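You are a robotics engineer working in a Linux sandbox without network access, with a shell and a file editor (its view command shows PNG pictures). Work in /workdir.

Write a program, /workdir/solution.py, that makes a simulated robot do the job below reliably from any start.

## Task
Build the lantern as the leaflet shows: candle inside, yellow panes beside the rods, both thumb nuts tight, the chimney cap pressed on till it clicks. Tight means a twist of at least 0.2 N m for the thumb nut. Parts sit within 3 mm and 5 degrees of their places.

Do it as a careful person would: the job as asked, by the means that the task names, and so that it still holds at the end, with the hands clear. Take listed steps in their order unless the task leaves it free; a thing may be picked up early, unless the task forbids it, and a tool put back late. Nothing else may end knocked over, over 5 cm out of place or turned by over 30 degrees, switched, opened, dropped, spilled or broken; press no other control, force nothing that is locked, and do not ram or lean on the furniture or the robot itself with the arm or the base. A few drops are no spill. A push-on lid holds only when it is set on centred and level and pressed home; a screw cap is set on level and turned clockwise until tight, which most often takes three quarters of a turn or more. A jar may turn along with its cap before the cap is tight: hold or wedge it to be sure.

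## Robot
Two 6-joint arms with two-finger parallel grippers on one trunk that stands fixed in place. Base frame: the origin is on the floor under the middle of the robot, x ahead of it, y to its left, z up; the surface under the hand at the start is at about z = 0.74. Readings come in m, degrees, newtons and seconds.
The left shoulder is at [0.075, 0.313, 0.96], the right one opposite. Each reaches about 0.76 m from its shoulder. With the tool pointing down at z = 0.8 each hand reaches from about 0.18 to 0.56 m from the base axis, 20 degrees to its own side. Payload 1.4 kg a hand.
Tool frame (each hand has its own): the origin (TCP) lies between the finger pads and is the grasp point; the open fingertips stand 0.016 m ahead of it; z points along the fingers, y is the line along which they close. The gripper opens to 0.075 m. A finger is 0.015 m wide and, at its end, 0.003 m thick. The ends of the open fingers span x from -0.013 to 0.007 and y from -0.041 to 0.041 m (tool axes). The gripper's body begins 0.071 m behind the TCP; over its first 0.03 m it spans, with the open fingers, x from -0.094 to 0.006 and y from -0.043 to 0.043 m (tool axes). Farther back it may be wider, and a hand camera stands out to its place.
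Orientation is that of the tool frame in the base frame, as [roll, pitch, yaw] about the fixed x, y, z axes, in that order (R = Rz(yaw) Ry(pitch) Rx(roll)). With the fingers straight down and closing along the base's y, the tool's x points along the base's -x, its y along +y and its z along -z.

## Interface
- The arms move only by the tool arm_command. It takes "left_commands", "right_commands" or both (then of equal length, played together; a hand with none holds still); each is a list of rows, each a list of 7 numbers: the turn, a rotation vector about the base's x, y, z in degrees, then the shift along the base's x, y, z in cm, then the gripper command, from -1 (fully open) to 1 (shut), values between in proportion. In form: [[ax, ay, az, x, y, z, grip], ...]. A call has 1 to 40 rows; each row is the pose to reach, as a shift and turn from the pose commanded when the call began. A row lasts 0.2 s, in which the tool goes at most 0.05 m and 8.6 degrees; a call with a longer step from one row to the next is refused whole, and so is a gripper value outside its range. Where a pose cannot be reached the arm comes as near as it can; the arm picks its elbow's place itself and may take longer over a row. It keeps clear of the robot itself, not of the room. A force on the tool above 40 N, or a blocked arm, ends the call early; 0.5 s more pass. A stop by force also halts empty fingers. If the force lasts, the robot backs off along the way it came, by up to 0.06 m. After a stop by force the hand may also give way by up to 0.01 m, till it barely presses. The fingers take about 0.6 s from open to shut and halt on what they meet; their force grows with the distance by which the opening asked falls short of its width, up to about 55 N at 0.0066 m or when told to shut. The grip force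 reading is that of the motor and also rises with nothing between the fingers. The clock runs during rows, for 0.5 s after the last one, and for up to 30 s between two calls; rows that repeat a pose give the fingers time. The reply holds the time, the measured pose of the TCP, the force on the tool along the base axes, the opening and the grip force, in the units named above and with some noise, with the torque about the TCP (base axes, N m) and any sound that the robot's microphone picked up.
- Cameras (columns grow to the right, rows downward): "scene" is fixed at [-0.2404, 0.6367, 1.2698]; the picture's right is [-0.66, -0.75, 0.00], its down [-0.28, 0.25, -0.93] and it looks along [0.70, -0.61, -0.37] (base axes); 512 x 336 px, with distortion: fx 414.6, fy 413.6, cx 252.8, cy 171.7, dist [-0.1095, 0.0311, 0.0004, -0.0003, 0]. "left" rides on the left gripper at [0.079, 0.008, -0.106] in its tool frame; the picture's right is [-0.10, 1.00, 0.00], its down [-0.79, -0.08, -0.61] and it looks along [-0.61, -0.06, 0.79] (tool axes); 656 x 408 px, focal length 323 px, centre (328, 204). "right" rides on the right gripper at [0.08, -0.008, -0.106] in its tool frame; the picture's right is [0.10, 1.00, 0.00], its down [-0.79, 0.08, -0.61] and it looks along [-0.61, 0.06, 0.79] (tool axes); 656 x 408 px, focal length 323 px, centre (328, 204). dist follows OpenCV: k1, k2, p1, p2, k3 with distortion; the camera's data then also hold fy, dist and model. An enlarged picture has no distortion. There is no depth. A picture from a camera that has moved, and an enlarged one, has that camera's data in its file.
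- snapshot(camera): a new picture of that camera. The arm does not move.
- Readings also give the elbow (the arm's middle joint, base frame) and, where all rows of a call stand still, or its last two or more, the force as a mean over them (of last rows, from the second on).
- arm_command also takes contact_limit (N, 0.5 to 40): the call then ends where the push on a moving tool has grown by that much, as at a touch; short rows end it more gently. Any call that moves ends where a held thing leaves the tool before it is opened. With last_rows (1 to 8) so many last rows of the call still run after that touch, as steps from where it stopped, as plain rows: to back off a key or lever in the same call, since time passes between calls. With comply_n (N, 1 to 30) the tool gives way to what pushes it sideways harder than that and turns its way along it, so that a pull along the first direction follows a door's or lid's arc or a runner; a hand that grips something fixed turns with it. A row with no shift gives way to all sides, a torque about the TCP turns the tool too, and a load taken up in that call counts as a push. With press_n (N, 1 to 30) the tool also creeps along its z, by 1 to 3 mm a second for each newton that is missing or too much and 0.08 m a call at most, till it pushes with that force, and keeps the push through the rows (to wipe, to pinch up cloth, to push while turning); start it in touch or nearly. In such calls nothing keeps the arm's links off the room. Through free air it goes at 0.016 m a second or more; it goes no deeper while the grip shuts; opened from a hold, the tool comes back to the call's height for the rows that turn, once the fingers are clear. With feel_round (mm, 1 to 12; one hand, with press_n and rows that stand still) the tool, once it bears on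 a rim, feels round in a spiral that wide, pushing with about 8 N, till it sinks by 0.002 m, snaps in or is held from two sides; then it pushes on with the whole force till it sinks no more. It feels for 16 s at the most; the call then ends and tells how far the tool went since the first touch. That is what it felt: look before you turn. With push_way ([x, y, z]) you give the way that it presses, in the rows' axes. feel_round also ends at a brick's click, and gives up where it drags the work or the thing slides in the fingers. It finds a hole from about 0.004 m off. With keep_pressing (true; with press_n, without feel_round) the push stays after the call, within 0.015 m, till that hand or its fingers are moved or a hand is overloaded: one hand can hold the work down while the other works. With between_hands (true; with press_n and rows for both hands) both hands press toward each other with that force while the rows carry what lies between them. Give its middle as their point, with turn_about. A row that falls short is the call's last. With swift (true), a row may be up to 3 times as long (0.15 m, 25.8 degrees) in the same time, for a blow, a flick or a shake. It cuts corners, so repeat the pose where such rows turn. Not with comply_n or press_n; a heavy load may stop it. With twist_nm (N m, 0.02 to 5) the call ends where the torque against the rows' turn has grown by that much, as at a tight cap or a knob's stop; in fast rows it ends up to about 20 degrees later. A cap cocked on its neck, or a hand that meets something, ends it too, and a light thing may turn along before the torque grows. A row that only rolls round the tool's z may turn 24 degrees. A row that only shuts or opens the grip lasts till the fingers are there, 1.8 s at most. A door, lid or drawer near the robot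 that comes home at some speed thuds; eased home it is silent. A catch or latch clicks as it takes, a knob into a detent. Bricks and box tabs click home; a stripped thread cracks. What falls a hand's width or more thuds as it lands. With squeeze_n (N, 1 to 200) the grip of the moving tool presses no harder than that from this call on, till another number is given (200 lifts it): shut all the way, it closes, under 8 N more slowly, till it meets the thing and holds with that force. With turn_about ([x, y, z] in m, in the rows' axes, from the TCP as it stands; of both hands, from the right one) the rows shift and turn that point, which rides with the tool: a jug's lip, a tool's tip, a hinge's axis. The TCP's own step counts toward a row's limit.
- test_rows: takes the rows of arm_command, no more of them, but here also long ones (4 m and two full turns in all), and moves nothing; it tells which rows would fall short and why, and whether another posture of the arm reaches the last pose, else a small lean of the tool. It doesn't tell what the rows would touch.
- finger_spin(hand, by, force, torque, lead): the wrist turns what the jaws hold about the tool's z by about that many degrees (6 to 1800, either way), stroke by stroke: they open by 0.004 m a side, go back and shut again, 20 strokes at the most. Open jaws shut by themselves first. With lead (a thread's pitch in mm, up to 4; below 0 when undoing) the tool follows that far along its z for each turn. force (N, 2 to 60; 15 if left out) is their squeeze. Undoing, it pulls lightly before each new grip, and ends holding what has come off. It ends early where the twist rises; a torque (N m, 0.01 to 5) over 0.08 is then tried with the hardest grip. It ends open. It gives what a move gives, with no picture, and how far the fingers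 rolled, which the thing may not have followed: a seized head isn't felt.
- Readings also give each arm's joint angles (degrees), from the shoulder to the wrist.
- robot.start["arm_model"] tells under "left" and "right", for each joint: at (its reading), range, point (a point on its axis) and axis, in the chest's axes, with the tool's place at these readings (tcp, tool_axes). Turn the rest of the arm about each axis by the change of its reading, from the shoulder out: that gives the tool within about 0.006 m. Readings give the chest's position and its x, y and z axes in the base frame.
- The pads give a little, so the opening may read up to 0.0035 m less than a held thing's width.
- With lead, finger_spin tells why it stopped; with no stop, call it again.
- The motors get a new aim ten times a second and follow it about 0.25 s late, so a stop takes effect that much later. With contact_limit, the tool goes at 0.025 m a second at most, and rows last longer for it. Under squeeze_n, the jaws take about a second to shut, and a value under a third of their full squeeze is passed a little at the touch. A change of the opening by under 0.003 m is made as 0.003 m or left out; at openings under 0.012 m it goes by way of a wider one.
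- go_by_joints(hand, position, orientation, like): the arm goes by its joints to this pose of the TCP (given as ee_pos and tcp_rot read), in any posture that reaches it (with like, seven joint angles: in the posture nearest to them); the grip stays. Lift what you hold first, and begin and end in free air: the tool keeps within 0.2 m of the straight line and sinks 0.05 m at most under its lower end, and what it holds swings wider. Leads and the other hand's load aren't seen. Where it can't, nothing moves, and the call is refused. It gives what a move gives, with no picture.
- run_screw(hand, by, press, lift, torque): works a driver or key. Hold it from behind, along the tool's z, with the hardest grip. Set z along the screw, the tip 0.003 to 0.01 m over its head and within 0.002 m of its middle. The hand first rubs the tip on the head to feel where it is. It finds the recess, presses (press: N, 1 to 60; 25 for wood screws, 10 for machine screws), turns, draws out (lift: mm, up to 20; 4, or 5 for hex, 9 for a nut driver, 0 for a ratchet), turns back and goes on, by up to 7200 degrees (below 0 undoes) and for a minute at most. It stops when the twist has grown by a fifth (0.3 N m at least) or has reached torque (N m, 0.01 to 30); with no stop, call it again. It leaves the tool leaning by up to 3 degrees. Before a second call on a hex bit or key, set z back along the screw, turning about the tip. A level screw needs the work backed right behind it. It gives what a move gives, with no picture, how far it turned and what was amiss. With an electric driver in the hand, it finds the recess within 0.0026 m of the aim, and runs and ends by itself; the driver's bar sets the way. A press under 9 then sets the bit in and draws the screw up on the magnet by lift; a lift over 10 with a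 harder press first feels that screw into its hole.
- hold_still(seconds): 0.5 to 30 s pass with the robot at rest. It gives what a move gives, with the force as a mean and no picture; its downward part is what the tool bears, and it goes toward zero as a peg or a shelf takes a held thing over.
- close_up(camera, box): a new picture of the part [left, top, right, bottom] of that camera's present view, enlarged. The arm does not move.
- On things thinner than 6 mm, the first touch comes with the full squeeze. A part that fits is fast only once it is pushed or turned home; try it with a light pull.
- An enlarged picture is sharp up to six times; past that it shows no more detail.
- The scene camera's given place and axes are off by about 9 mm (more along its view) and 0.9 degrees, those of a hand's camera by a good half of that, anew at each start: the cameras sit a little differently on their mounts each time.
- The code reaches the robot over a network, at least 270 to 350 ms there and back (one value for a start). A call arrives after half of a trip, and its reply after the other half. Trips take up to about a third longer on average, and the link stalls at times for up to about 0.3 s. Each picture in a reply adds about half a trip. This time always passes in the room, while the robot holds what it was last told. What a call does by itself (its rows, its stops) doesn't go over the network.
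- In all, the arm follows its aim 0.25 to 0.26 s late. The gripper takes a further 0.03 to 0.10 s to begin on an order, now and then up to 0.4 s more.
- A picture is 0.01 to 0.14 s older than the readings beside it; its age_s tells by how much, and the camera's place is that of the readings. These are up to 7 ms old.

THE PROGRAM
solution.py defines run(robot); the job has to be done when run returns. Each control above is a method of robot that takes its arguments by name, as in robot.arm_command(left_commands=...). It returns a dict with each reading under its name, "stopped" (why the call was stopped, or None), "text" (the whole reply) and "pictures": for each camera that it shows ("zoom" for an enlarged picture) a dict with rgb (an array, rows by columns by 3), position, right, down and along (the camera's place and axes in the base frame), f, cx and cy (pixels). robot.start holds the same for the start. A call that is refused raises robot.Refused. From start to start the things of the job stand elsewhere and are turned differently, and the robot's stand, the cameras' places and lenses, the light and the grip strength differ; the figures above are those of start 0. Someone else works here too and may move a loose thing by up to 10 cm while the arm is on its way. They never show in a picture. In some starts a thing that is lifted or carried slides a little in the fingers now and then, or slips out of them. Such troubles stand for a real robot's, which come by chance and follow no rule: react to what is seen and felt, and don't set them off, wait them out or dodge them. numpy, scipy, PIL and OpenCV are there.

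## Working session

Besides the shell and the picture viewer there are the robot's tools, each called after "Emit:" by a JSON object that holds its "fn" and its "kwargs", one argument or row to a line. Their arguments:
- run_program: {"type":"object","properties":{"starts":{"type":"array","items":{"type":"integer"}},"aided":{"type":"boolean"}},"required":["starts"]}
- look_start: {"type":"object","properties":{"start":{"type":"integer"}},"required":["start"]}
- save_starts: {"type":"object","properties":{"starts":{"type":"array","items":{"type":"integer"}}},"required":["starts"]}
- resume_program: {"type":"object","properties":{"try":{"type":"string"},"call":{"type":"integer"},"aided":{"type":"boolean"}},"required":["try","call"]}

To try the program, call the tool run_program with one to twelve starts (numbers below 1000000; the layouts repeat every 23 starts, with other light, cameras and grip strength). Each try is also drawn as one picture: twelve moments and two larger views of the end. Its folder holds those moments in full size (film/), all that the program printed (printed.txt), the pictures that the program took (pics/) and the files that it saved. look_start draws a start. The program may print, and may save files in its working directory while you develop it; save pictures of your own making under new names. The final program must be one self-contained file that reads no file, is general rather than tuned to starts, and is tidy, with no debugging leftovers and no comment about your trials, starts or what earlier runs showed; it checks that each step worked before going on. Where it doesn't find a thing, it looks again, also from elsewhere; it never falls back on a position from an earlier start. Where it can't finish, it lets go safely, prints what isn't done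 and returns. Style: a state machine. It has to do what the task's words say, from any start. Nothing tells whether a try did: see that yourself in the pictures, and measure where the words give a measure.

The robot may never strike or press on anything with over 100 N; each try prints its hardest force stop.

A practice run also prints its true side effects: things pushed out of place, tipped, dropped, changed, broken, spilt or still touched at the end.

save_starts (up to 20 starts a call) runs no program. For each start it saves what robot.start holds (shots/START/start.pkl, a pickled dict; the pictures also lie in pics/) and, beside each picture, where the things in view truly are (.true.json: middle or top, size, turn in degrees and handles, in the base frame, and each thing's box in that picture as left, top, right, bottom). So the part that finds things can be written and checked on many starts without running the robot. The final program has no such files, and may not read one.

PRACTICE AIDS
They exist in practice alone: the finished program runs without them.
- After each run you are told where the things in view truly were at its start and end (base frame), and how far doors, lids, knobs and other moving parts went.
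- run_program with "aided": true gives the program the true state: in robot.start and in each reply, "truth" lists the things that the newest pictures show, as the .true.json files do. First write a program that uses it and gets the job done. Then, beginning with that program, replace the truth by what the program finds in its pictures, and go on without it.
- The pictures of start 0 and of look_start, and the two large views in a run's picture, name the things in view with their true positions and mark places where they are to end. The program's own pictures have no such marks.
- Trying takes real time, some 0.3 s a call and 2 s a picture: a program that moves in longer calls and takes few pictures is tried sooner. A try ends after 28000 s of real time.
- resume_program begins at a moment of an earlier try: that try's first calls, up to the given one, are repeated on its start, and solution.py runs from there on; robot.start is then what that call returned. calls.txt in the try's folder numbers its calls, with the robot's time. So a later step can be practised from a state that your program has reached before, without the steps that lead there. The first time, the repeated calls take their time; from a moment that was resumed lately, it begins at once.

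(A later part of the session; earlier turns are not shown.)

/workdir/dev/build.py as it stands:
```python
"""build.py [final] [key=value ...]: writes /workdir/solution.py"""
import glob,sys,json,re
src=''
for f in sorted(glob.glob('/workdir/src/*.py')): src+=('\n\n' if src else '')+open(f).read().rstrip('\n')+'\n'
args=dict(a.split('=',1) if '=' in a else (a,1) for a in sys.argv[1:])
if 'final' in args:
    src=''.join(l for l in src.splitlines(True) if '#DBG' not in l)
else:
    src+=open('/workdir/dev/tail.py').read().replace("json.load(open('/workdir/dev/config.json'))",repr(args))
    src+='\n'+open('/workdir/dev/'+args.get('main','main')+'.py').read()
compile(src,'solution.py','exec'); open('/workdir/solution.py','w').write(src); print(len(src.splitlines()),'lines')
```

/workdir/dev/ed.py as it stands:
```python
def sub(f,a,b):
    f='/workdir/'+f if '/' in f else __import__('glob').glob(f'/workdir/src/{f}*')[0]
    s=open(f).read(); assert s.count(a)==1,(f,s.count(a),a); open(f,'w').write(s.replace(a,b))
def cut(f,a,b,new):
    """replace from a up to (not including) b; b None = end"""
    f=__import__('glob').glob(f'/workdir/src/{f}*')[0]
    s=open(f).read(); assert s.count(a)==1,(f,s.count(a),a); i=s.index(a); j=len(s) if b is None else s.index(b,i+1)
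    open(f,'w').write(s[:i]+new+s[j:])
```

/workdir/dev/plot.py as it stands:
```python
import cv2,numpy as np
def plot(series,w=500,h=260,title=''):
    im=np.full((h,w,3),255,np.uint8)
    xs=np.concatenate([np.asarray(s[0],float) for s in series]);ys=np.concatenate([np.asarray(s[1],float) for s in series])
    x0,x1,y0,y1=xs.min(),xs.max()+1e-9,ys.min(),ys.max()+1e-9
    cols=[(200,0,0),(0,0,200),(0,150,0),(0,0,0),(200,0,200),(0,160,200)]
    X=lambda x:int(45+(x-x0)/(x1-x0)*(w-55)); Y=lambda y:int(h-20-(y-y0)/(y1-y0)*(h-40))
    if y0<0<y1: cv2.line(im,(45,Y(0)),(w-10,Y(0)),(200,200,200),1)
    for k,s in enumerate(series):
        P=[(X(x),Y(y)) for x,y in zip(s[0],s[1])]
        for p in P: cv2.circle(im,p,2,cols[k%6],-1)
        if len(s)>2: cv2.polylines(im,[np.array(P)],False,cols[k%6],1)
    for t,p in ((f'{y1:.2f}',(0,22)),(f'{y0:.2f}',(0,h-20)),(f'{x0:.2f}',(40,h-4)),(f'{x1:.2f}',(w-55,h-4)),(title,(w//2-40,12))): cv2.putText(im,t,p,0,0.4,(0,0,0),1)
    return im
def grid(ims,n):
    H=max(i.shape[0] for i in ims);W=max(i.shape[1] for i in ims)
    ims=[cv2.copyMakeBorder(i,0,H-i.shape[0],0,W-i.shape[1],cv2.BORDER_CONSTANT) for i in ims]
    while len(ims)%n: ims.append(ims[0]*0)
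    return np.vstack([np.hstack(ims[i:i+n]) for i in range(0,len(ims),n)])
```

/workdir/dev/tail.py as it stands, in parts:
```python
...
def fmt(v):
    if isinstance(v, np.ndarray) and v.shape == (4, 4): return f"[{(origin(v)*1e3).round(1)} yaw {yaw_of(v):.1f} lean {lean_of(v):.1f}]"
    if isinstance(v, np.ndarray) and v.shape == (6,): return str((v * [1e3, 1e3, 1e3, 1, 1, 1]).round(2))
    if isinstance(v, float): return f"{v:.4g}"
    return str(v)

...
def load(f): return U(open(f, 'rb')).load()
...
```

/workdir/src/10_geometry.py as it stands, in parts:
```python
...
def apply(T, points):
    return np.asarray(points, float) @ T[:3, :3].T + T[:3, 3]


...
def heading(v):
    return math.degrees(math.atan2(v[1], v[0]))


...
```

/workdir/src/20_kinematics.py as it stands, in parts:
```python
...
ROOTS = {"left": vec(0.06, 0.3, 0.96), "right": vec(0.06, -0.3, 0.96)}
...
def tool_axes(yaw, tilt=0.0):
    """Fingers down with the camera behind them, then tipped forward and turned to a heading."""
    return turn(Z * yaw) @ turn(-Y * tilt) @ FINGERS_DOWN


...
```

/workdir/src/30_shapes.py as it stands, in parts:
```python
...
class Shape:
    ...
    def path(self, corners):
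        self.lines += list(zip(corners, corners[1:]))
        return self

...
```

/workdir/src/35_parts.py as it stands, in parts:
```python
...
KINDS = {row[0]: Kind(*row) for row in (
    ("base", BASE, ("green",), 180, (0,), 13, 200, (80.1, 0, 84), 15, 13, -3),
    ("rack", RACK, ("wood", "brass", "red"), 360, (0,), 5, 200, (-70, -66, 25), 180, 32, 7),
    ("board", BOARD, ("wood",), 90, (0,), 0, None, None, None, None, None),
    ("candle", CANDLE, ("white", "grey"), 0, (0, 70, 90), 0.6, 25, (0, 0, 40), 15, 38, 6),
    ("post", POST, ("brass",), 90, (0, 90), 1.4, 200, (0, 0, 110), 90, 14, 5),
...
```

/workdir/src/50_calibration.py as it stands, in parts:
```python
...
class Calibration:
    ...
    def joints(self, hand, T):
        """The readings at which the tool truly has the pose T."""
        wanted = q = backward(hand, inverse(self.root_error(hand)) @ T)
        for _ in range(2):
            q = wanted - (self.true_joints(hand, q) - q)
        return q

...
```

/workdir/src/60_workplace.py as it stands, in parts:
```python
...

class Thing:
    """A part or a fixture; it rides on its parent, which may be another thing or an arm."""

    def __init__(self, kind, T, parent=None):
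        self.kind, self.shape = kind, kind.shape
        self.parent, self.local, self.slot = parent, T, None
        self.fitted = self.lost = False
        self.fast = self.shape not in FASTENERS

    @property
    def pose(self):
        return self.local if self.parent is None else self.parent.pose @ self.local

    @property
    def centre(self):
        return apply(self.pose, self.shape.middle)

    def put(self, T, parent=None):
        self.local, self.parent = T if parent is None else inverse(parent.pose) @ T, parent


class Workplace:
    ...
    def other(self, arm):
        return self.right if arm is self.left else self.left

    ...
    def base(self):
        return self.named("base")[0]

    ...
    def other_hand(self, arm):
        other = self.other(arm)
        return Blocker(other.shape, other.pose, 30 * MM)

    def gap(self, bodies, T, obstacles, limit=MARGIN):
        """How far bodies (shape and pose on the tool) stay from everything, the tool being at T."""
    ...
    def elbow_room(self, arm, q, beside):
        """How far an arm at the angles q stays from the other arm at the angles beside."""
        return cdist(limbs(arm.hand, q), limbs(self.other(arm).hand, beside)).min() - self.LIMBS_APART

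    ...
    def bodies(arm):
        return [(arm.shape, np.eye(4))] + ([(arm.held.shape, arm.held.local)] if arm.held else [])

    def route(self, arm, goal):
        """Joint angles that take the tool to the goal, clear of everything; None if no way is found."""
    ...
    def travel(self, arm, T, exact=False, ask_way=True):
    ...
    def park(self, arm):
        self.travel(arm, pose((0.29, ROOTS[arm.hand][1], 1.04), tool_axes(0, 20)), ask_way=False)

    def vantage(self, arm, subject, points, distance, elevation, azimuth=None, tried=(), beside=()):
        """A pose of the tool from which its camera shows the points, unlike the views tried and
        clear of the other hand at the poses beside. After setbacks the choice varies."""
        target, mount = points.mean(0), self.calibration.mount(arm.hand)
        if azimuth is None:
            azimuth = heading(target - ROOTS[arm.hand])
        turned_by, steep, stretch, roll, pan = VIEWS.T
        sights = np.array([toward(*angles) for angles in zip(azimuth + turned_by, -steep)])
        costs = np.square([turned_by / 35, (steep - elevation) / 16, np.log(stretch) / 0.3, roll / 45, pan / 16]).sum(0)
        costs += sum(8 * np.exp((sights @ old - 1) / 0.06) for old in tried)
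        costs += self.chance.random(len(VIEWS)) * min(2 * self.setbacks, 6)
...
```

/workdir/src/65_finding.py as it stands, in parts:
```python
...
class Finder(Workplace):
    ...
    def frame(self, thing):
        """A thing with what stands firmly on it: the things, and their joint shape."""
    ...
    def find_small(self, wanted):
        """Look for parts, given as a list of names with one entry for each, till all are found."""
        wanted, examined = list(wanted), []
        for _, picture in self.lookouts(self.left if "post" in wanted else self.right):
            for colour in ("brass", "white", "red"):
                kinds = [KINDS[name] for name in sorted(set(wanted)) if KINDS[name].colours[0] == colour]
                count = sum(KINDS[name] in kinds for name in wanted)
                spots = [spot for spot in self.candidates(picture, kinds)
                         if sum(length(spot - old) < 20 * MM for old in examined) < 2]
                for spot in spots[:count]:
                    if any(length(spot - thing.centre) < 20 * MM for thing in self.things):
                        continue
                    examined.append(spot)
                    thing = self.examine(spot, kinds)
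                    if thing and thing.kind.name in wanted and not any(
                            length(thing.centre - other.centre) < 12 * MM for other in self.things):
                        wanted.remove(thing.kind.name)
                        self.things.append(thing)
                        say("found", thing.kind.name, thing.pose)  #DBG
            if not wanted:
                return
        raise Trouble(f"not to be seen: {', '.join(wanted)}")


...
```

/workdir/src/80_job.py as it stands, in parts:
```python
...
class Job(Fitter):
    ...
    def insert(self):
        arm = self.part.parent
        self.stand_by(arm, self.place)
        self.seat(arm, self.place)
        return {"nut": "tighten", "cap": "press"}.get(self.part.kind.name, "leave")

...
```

```bash
cd /workdir && cat src/20_kinematics.py src/50_calibration.py; ls runs/031_start120/ck; cat > dev/c4.py <<'E'
from base import *
job=load('/workdir/runs/031_start120/ck/7.pkl')
arm=job.right; job.setbacks=0
things,shape=job.frame(job.base); points=apply(job.base.pose,shape.corners)
print(fmt(job.base.pose),fmt(job.left.pose),fmt(arm.pose))
for sw,el in ((0, 50), (-40, 45), (40, 55), (0, 72)):
    az=heading(job.base.centre-ROOTS[arm.hand])+sw
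    for beside in ((),[job.left.pose]):
        T=job.vantage(arm,things,points,0.3,el,az,beside=beside); q=arm.joints(T)
        print(sw,el,len(beside),fmt(T),job.view_cost,job.elbow_room(arm,q,job.left.q),job.gap(job.bodies(arm),T,[job.other_hand(arm)]),job.route(arm,T) is not None)
E
cd dev; python3 c4.py
```

```text
# ---------------------------------------------------------------- arm kinematics

ROOTS = {"left": vec(0.06, 0.3, 0.96), "right": vec(0.06, -0.3, 0.96)}
SHOULDER_OUT, UPPER_ARM, FOREARM, WRIST_DROP = 0.02, 0.264, vec(0.245, 0, 0.06), 0.0739
WRIST_TO_TCP = vec(0.044, 0, 0.1663)
FINGERS_DOWN = np.diag([-1.0, 1.0, -1.0])
JOINT_LOW, JOINT_HIGH = vec(-84, -25, 30, -87, -87, -117), vec(84, 105, 150, 87, 87, 117)
JOINT_STRIDE = vec(3.5, 3.5, 4, 5, 6, 7)
JOINT_SPRING = np.radians(vec(80, 80, 80, 20, 10, 10))


def tool_axes(yaw, tilt=0.0):
    """Fingers down with the camera behind them, then tipped forward and turned to a heading."""
    return turn(Z * yaw) @ turn(-Y * tilt) @ FINGERS_DOWN


def chain(hand, q):
    """The tool's pose, and a point on and the direction of each joint's axis."""
    plane = turn(Z * q[0])
    shoulder = ROOTS[hand] + plane[:, 0] * SHOULDER_OUT
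    elbow = shoulder + toward(q[0], 90 - q[1]) * UPPER_ARM
    wrist = elbow + plane @ turn(Y * (q[1] + q[2] - 90)) @ FOREARM
    pitched = plane @ turn(Y * (q[1] + q[2] + q[3] - 180))
    centre = wrist - pitched[:, 2] * WRIST_DROP
    rolled = pitched @ turn(X * q[4])
    R = rolled @ turn(Z * q[5]) @ FINGERS_DOWN
    points = np.array([ROOTS[hand], shoulder, elbow, wrist, centre, centre])
    axes = np.array([Z, plane[:, 1], plane[:, 1], plane[:, 1], pitched[:, 0], rolled[:, 2]])
    return pose(centre + R @ WRIST_TO_TCP, R), points, axes


def forward(hand, q):
    return chain(hand, q)[0]


def backward(hand, T):
    """Joint angles for a pose of the tool; out of reach, the elbow comes out straight."""
    centre = T[:3, 3] - T[:3, :3] @ WRIST_TO_TCP - ROOTS[hand]
    bearing = heading(centre)
    M = turn(-Z * bearing) @ T[:3, :3] @ FINGERS_DOWN
    pitch = math.atan2(M[0, 2], M[2, 2])
    out = math.hypot(centre[0], centre[1]) - SHOULDER_OUT + WRIST_DROP * math.sin(pitch)
    up = centre[2] + WRIST_DROP * math.cos(pitch)
    fore = math.hypot(FOREARM[0], FOREARM[2])
    cosine = (out ** 2 + up ** 2 - UPPER_ARM ** 2 - fore ** 2) / (2 * UPPER_ARM * fore)
    bend = math.acos(max(-1, min(1, cosine)))
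    lift = math.atan2(out, up) - math.atan2(fore * math.sin(bend), UPPER_ARM + fore * math.cos(bend))
    elbow = bend + math.atan2(FOREARM[2], FOREARM[0])
    rest = (lift, elbow, pitch + math.pi - lift - elbow,
            math.asin(max(-1, min(1, -M[1, 2]))), math.atan2(M[1, 0], M[1, 1]))
    return np.r_[bearing, np.degrees(rest)]


def joint_room(q):
    """How far the joints are from their nearest limit."""
    return float(np.minimum(q - JOINT_LOW, JOINT_HIGH - q).min())


def limbs(hand, q):
    """Points along the forearm, the wrist and the gripper's body."""
    T, points, _ = chain(hand, q)
    knots = np.vstack([points[2:5], apply(T, (-0.044, 0, -0.08))])
    return np.linspace(knots[:-1], knots[1:], 7).reshape(-1, 3)


def joint_torques(hand, q, force, at):
    """What a force, acting at a point given in the tool's frame, puts on the joints."""
    T, points, axes = chain(hand, q)
    return (np.cross(apply(T, at) - points, force) * axes).sum(1)
# ---------------------------------------------------------------- self-calibration


class Calibration:
    """A Kalman filter that learns from pictures of the fingers and of the lantern's base
    where each tool and camera truly is for given readings, and where the base stands."""

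    OFFSET, FLEX, LOCAL, ROOT, MOUNT = (np.arange(6) + 6 * k for k in range(5))
    FIRST, PLACE = {"left": 0, "right": 30}, np.arange(60, 63)
    MEAN = np.r_[np.zeros(6), 0, 1.2, -1, 8, 13, 3, np.zeros(10), -1.1, np.zeros(7)]
    LOCAL_DOUBT = vec(0.06, 0.1, 0.1, 0.15, 0.15, 0.15)
    DOUBT = np.r_[0.15, 0.8, 0.8, 2.5, 2, 2, 0.1, 1, 2, 4, 3, 6, LOCAL_DOUBT,
                  12 * MM, 2 * MM, 3 * MM, 0.1, 0.4, 0.3, 4 * MM, 3 * MM, 5 * MM, 0.35, 0.35, 0.35]
    BACKLASH = vec(0.12, 0.04, 0.04, 0.05, 0.05, 0.05)
    HAND_CENTRE = vec(-0.04, 0, -0.12)

    def __init__(self, given_mounts):
        self.given_mounts = given_mounts
        self.x = np.r_[self.MEAN, self.MEAN, 0, 0, 0]
        self.cov = np.diag(np.r_[self.DOUBT, self.DOUBT, 0, 0, 0] ** 2)
        self.last_seen = {hand: np.zeros(6) for hand in ROOTS}

    def part(self, hand, which):
        return self.x[self.FIRST[hand] + which]

    def nearness(self, hand, q):
        """How much of the error seen in the last picture is still there in this posture."""
        return math.exp(-np.abs(q - self.last_seen[hand]).max() / 40)

    def levers(self, hand, q):
        return joint_torques(hand, q, -Z, self.HAND_CENTRE)

    def true_joints(self, hand, q):
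        return (q + self.part(hand, self.OFFSET) + self.part(hand, self.FLEX) * self.levers(hand, q)
                + self.part(hand, self.LOCAL) * self.nearness(hand, q))

    def root_error(self, hand):
        return nudged(pose(ROOTS[hand]), self.part(hand, self.ROOT)) @ pose(-ROOTS[hand])

    def tool(self, hand, q):
        return self.root_error(hand) @ forward(hand, self.true_joints(hand, q))

    def joints(self, hand, T):
        """The readings at which the tool truly has the pose T."""
        wanted = q = backward(hand, inverse(self.root_error(hand)) @ T)
        for _ in range(2):
            q = wanted - (self.true_joints(hand, q) - q)
        return q

    def mount(self, hand):
        return nudged(self.given_mounts[hand], self.part(hand, self.MOUNT))

    def camera(self, hand, q):
        return self.tool(hand, q) @ self.mount(hand)

    @property
    def pose(self):
        """Where the base stands."""
        x, y, yaw = self.x[self.PLACE]
        return flat_pose(x, y, TABLE, yaw)

    def place_base(self, T, shift=0.03, angle=10.0):
        """Start afresh with the base somewhere near T."""
        self.x[self.PLACE] = T[0, 3], T[1, 3], yaw_of(T)
        self.cov[self.PLACE], self.cov[:, self.PLACE] = 0, 0
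        self.cov[self.PLACE, self.PLACE] = np.square([shift, shift, angle])

    def learn(self, model, noise):
        """An iterated update; model gives the residual and its rates for the present state."""
        start = self.x.copy()
        for _ in range(3):
            residual, H = model()
            gain = self.cov @ H.T @ np.linalg.inv(H @ self.cov @ H.T + noise)
            self.x = start + gain @ (residual + H @ (self.x - start))
        rest = np.eye(len(start)) - gain @ H
        self.cov = rest @ self.cov @ rest.T + gain @ noise @ gain.T

    def see_fingers(self, hand, seen, info):
        """seen is the tool's pose in its camera's frame."""
        def model():
            mount, H = self.mount(hand), np.zeros((6, len(self.x)))
            H[:, self.FIRST[hand] + self.MOUNT] = -frame_rates(mount, np.eye(4))
            return step_between(inverse(mount), seen), H
        self.learn(model, covariance(info) + spread(0.2 * MM, 0.2))

    def rates(self, hand, q, T):
        """How the pose at which a camera sees T, taken to ride on the base, changes with the
        state; and the covariance that backlash adds."""
        first, H = self.FIRST[hand], np.zeros((6, len(self.x)))
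        _, points, axes = chain(hand, self.true_joints(hand, q))
        joints = -turn_rates(points, axes, T)
        H[:, first + self.OFFSET] = joints
        H[:, first + self.FLEX] = joints * self.levers(hand, q)
        H[:, first + self.LOCAL] = joints * self.nearness(hand, q)
        H[:, first + self.ROOT] = -frame_rates(pose(ROOTS[hand]), T)
        H[:, first + self.MOUNT] = -frame_rates(self.camera(hand, q), T)
        H[:, self.PLACE] = frame_rates(pose(origin(self.pose)), T)[:, [0, 1, 5]]
        return H, joints * self.BACKLASH ** 2 @ joints.T

    def doubt(self, hand, q, T):
        """The covariance of the pose at which a camera will see T."""
        H, backlash = self.rates(hand, q, T)
        return 2 * (H @ self.cov @ H.T + backlash) + spread(1 * MM, 0.25)

    def see_base(self, hand, q, seen, info):
        """seen is the base's pose in the camera's frame."""
        def model():
            residual = step_between(self.pose, self.camera(hand, q) @ seen)
            return residual, self.rates(hand, q, self.pose)[0]
        local, kept = self.FIRST[hand] + self.LOCAL, self.nearness(hand, q)
        self.x[local] *= kept
        self.cov[local] *= kept
        self.cov[:, local] *= kept
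        self.cov[local, local] += (1 - kept ** 2) * self.LOCAL_DOUBT ** 2
        self.cov[self.PLACE, self.PLACE] += np.square([0.1 * MM, 0.1 * MM, 0.05])
        self.last_seen[hand] = q
        H, backlash = self.rates(hand, q, self.pose)
        noise = covariance(info) + backlash + spread(0.25 * MM, 0.06)
        residual = model()[0]
        surprise = residual @ np.linalg.solve(H @ self.cov @ H.T + noise, residual)
        self.learn(model, noise * max(1, surprise / 12) ** 2)
        return surprise  #DBG


def covariance(info):
    return np.linalg.inv(info + np.linalg.inv(spread(0.05, 20)))


def turn_rates(points, axes, T):
    """The step of T for one degree about each of the axes, which pass through the points."""
    shifts = np.radians(np.cross(axes, origin(T) - points))
    return np.hstack([shifts @ T[:3, :3], axes @ T[:3, :3]]).T


def frame_rates(frame, T):
    """The step of T when it rides on a frame that makes a unit step."""
    axes = frame[:3, :3].T
    shifts = np.vstack([(axes @ T[:3, :3]).T, np.zeros((3, 3))])
    return np.hstack([shifts, turn_rates(np.tile(origin(frame), (3, 1)), axes, T)])
0.pkl
7.pkl
[[490.7 193.8 740. ] yaw -71.2 lean 0.0] [[ 290.4  300.2 1039.4] yaw 179.9 lean 160.2] [[393.4 103.1 989.4] yaw -133.0 lean 151.1]
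0 50 0 [[411.1 120.8 958.3] yaw -131.1 lean 148.0] (np.float64(0.5625), array([ 0., 38.,  1.,  0.,  0.])) 0.07640383959621638 0.022 True
0 50 1 [[411.1 120.8 958.3] yaw -131.1 lean 148.0] (np.float64(0.5625), array([ 0., 38.,  1.,  0.,  0.])) 0.07640383959621638 0.022 True
-40 45 0 [[344.4 142.1 995.2] yaw -156.1 lean 148.0] (np.float64(0.7444258312963241), array([15. , 38. ,  1.2,  0. ,  0. ])) 0.024168848147470695 -0.009307739780888544 False
-40 45 1 [[415.4 146.8 971.8] yaw 169.6 lean 150.5] (np.float64(0.7925179909926934), array([15., 46.,  1., 35.,  0.])) 0.09085190712300542 0.022 True
40 55 0 [[456.6  96.7 962.3] yaw -56.8 lean 150.5] (np.float64(0.9213445216049383), array([  0.,  46.,   1., -35.,   0.])) 0.10096587242233532 0.022 True
40 55 1 [[456.6  96.7 962.3] yaw -56.8 lean 150.5] (np.float64(0.9213445216049383), array([  0.,  46.,   1., -35.,   0.])) 0.10096587242233532 0.022 True
0 72 0 [[418.8 120.2 962.3] yaw -81.8 lean 150.5] (np.float64(3.4292367409926934), array([ 15.,  46.,   1., -35.,   0.])) 0.04817403315931637 0.022 True
0 72 1 [[418.8 120.2 962.3] yaw -81.8 lean 150.5] (np.float64(3.4292367409926934), array([ 15.,  46.,   1., -35.,   0.])) 0.04817403315931637 0.022 True
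```

```bash
cd /workdir && cat > /tmp/e.py <<'E'
import sys; sys.path.insert(0,'/workdir/dev')
from ed import *
sub('60','''        self.travel(arm, pose((0.29, ROOTS[arm.hand][1], 1.04), tool_axes(0, 20)), ask_way=False)''','''        self.travel(arm, PARKED[arm.hand], ask_way=False)''')
sub('60','''

class Thing:''','''PARKED = {hand: pose((0.29, root[1], 1.04), tool_axes(0, 20)) for hand, root in ROOTS.items()}


class Thing:''')
sub('60','''tried=(), beside=()):''','''tried=(), beside=None):''')
sub('60','''clear of the other hand at the poses beside. After''','''clear of the other hand, parked or at the poses beside. After''')
sub('60','''        other = self.other(arm)
        bodies, postures''','''        other = self.other(arm)
        beside = beside or [PARKED[other.hand]]
        bodies, postures''')
sub('65','''                count = sum(KINDS[name] in kinds for name in wanted)
''','')
sub('65','''                for spot in spots[:count]:
                    if any(''','''                for spot in spots[:1 + sum(KINDS[name] in kinds for name in wanted)]:
                    if not any(kind.name in wanted for kind in kinds):
                        break
                    if any(''')
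E
python3 /tmp/e.py && sed -n 1,12p src/60_workplace.py && python3 dev/build.py lookouts setbacks=0
```

```text
# ---------------------------------------------------------------- the workplace

# Ways to look at something: heading, steepness, distance, and the camera's roll and pan.
VIEWS = np.array(list(itertools.product(
    range(-120, 121, 15), range(22, 90, 8), (0.8, 1, 1.2, 1.45, 1.75), range(-70, 71, 35), (-22, 0, 22))))
PARKED = {hand: pose((0.29, root[1], 1.04), tool_axes(0, 20)) for hand, root in ROOTS.items()}


class Thing:
    """A part or a fixture; it rides on its parent, which may be another thing or an arm."""

    def __init__(self, kind, T, parent=None):
2414 lines
```

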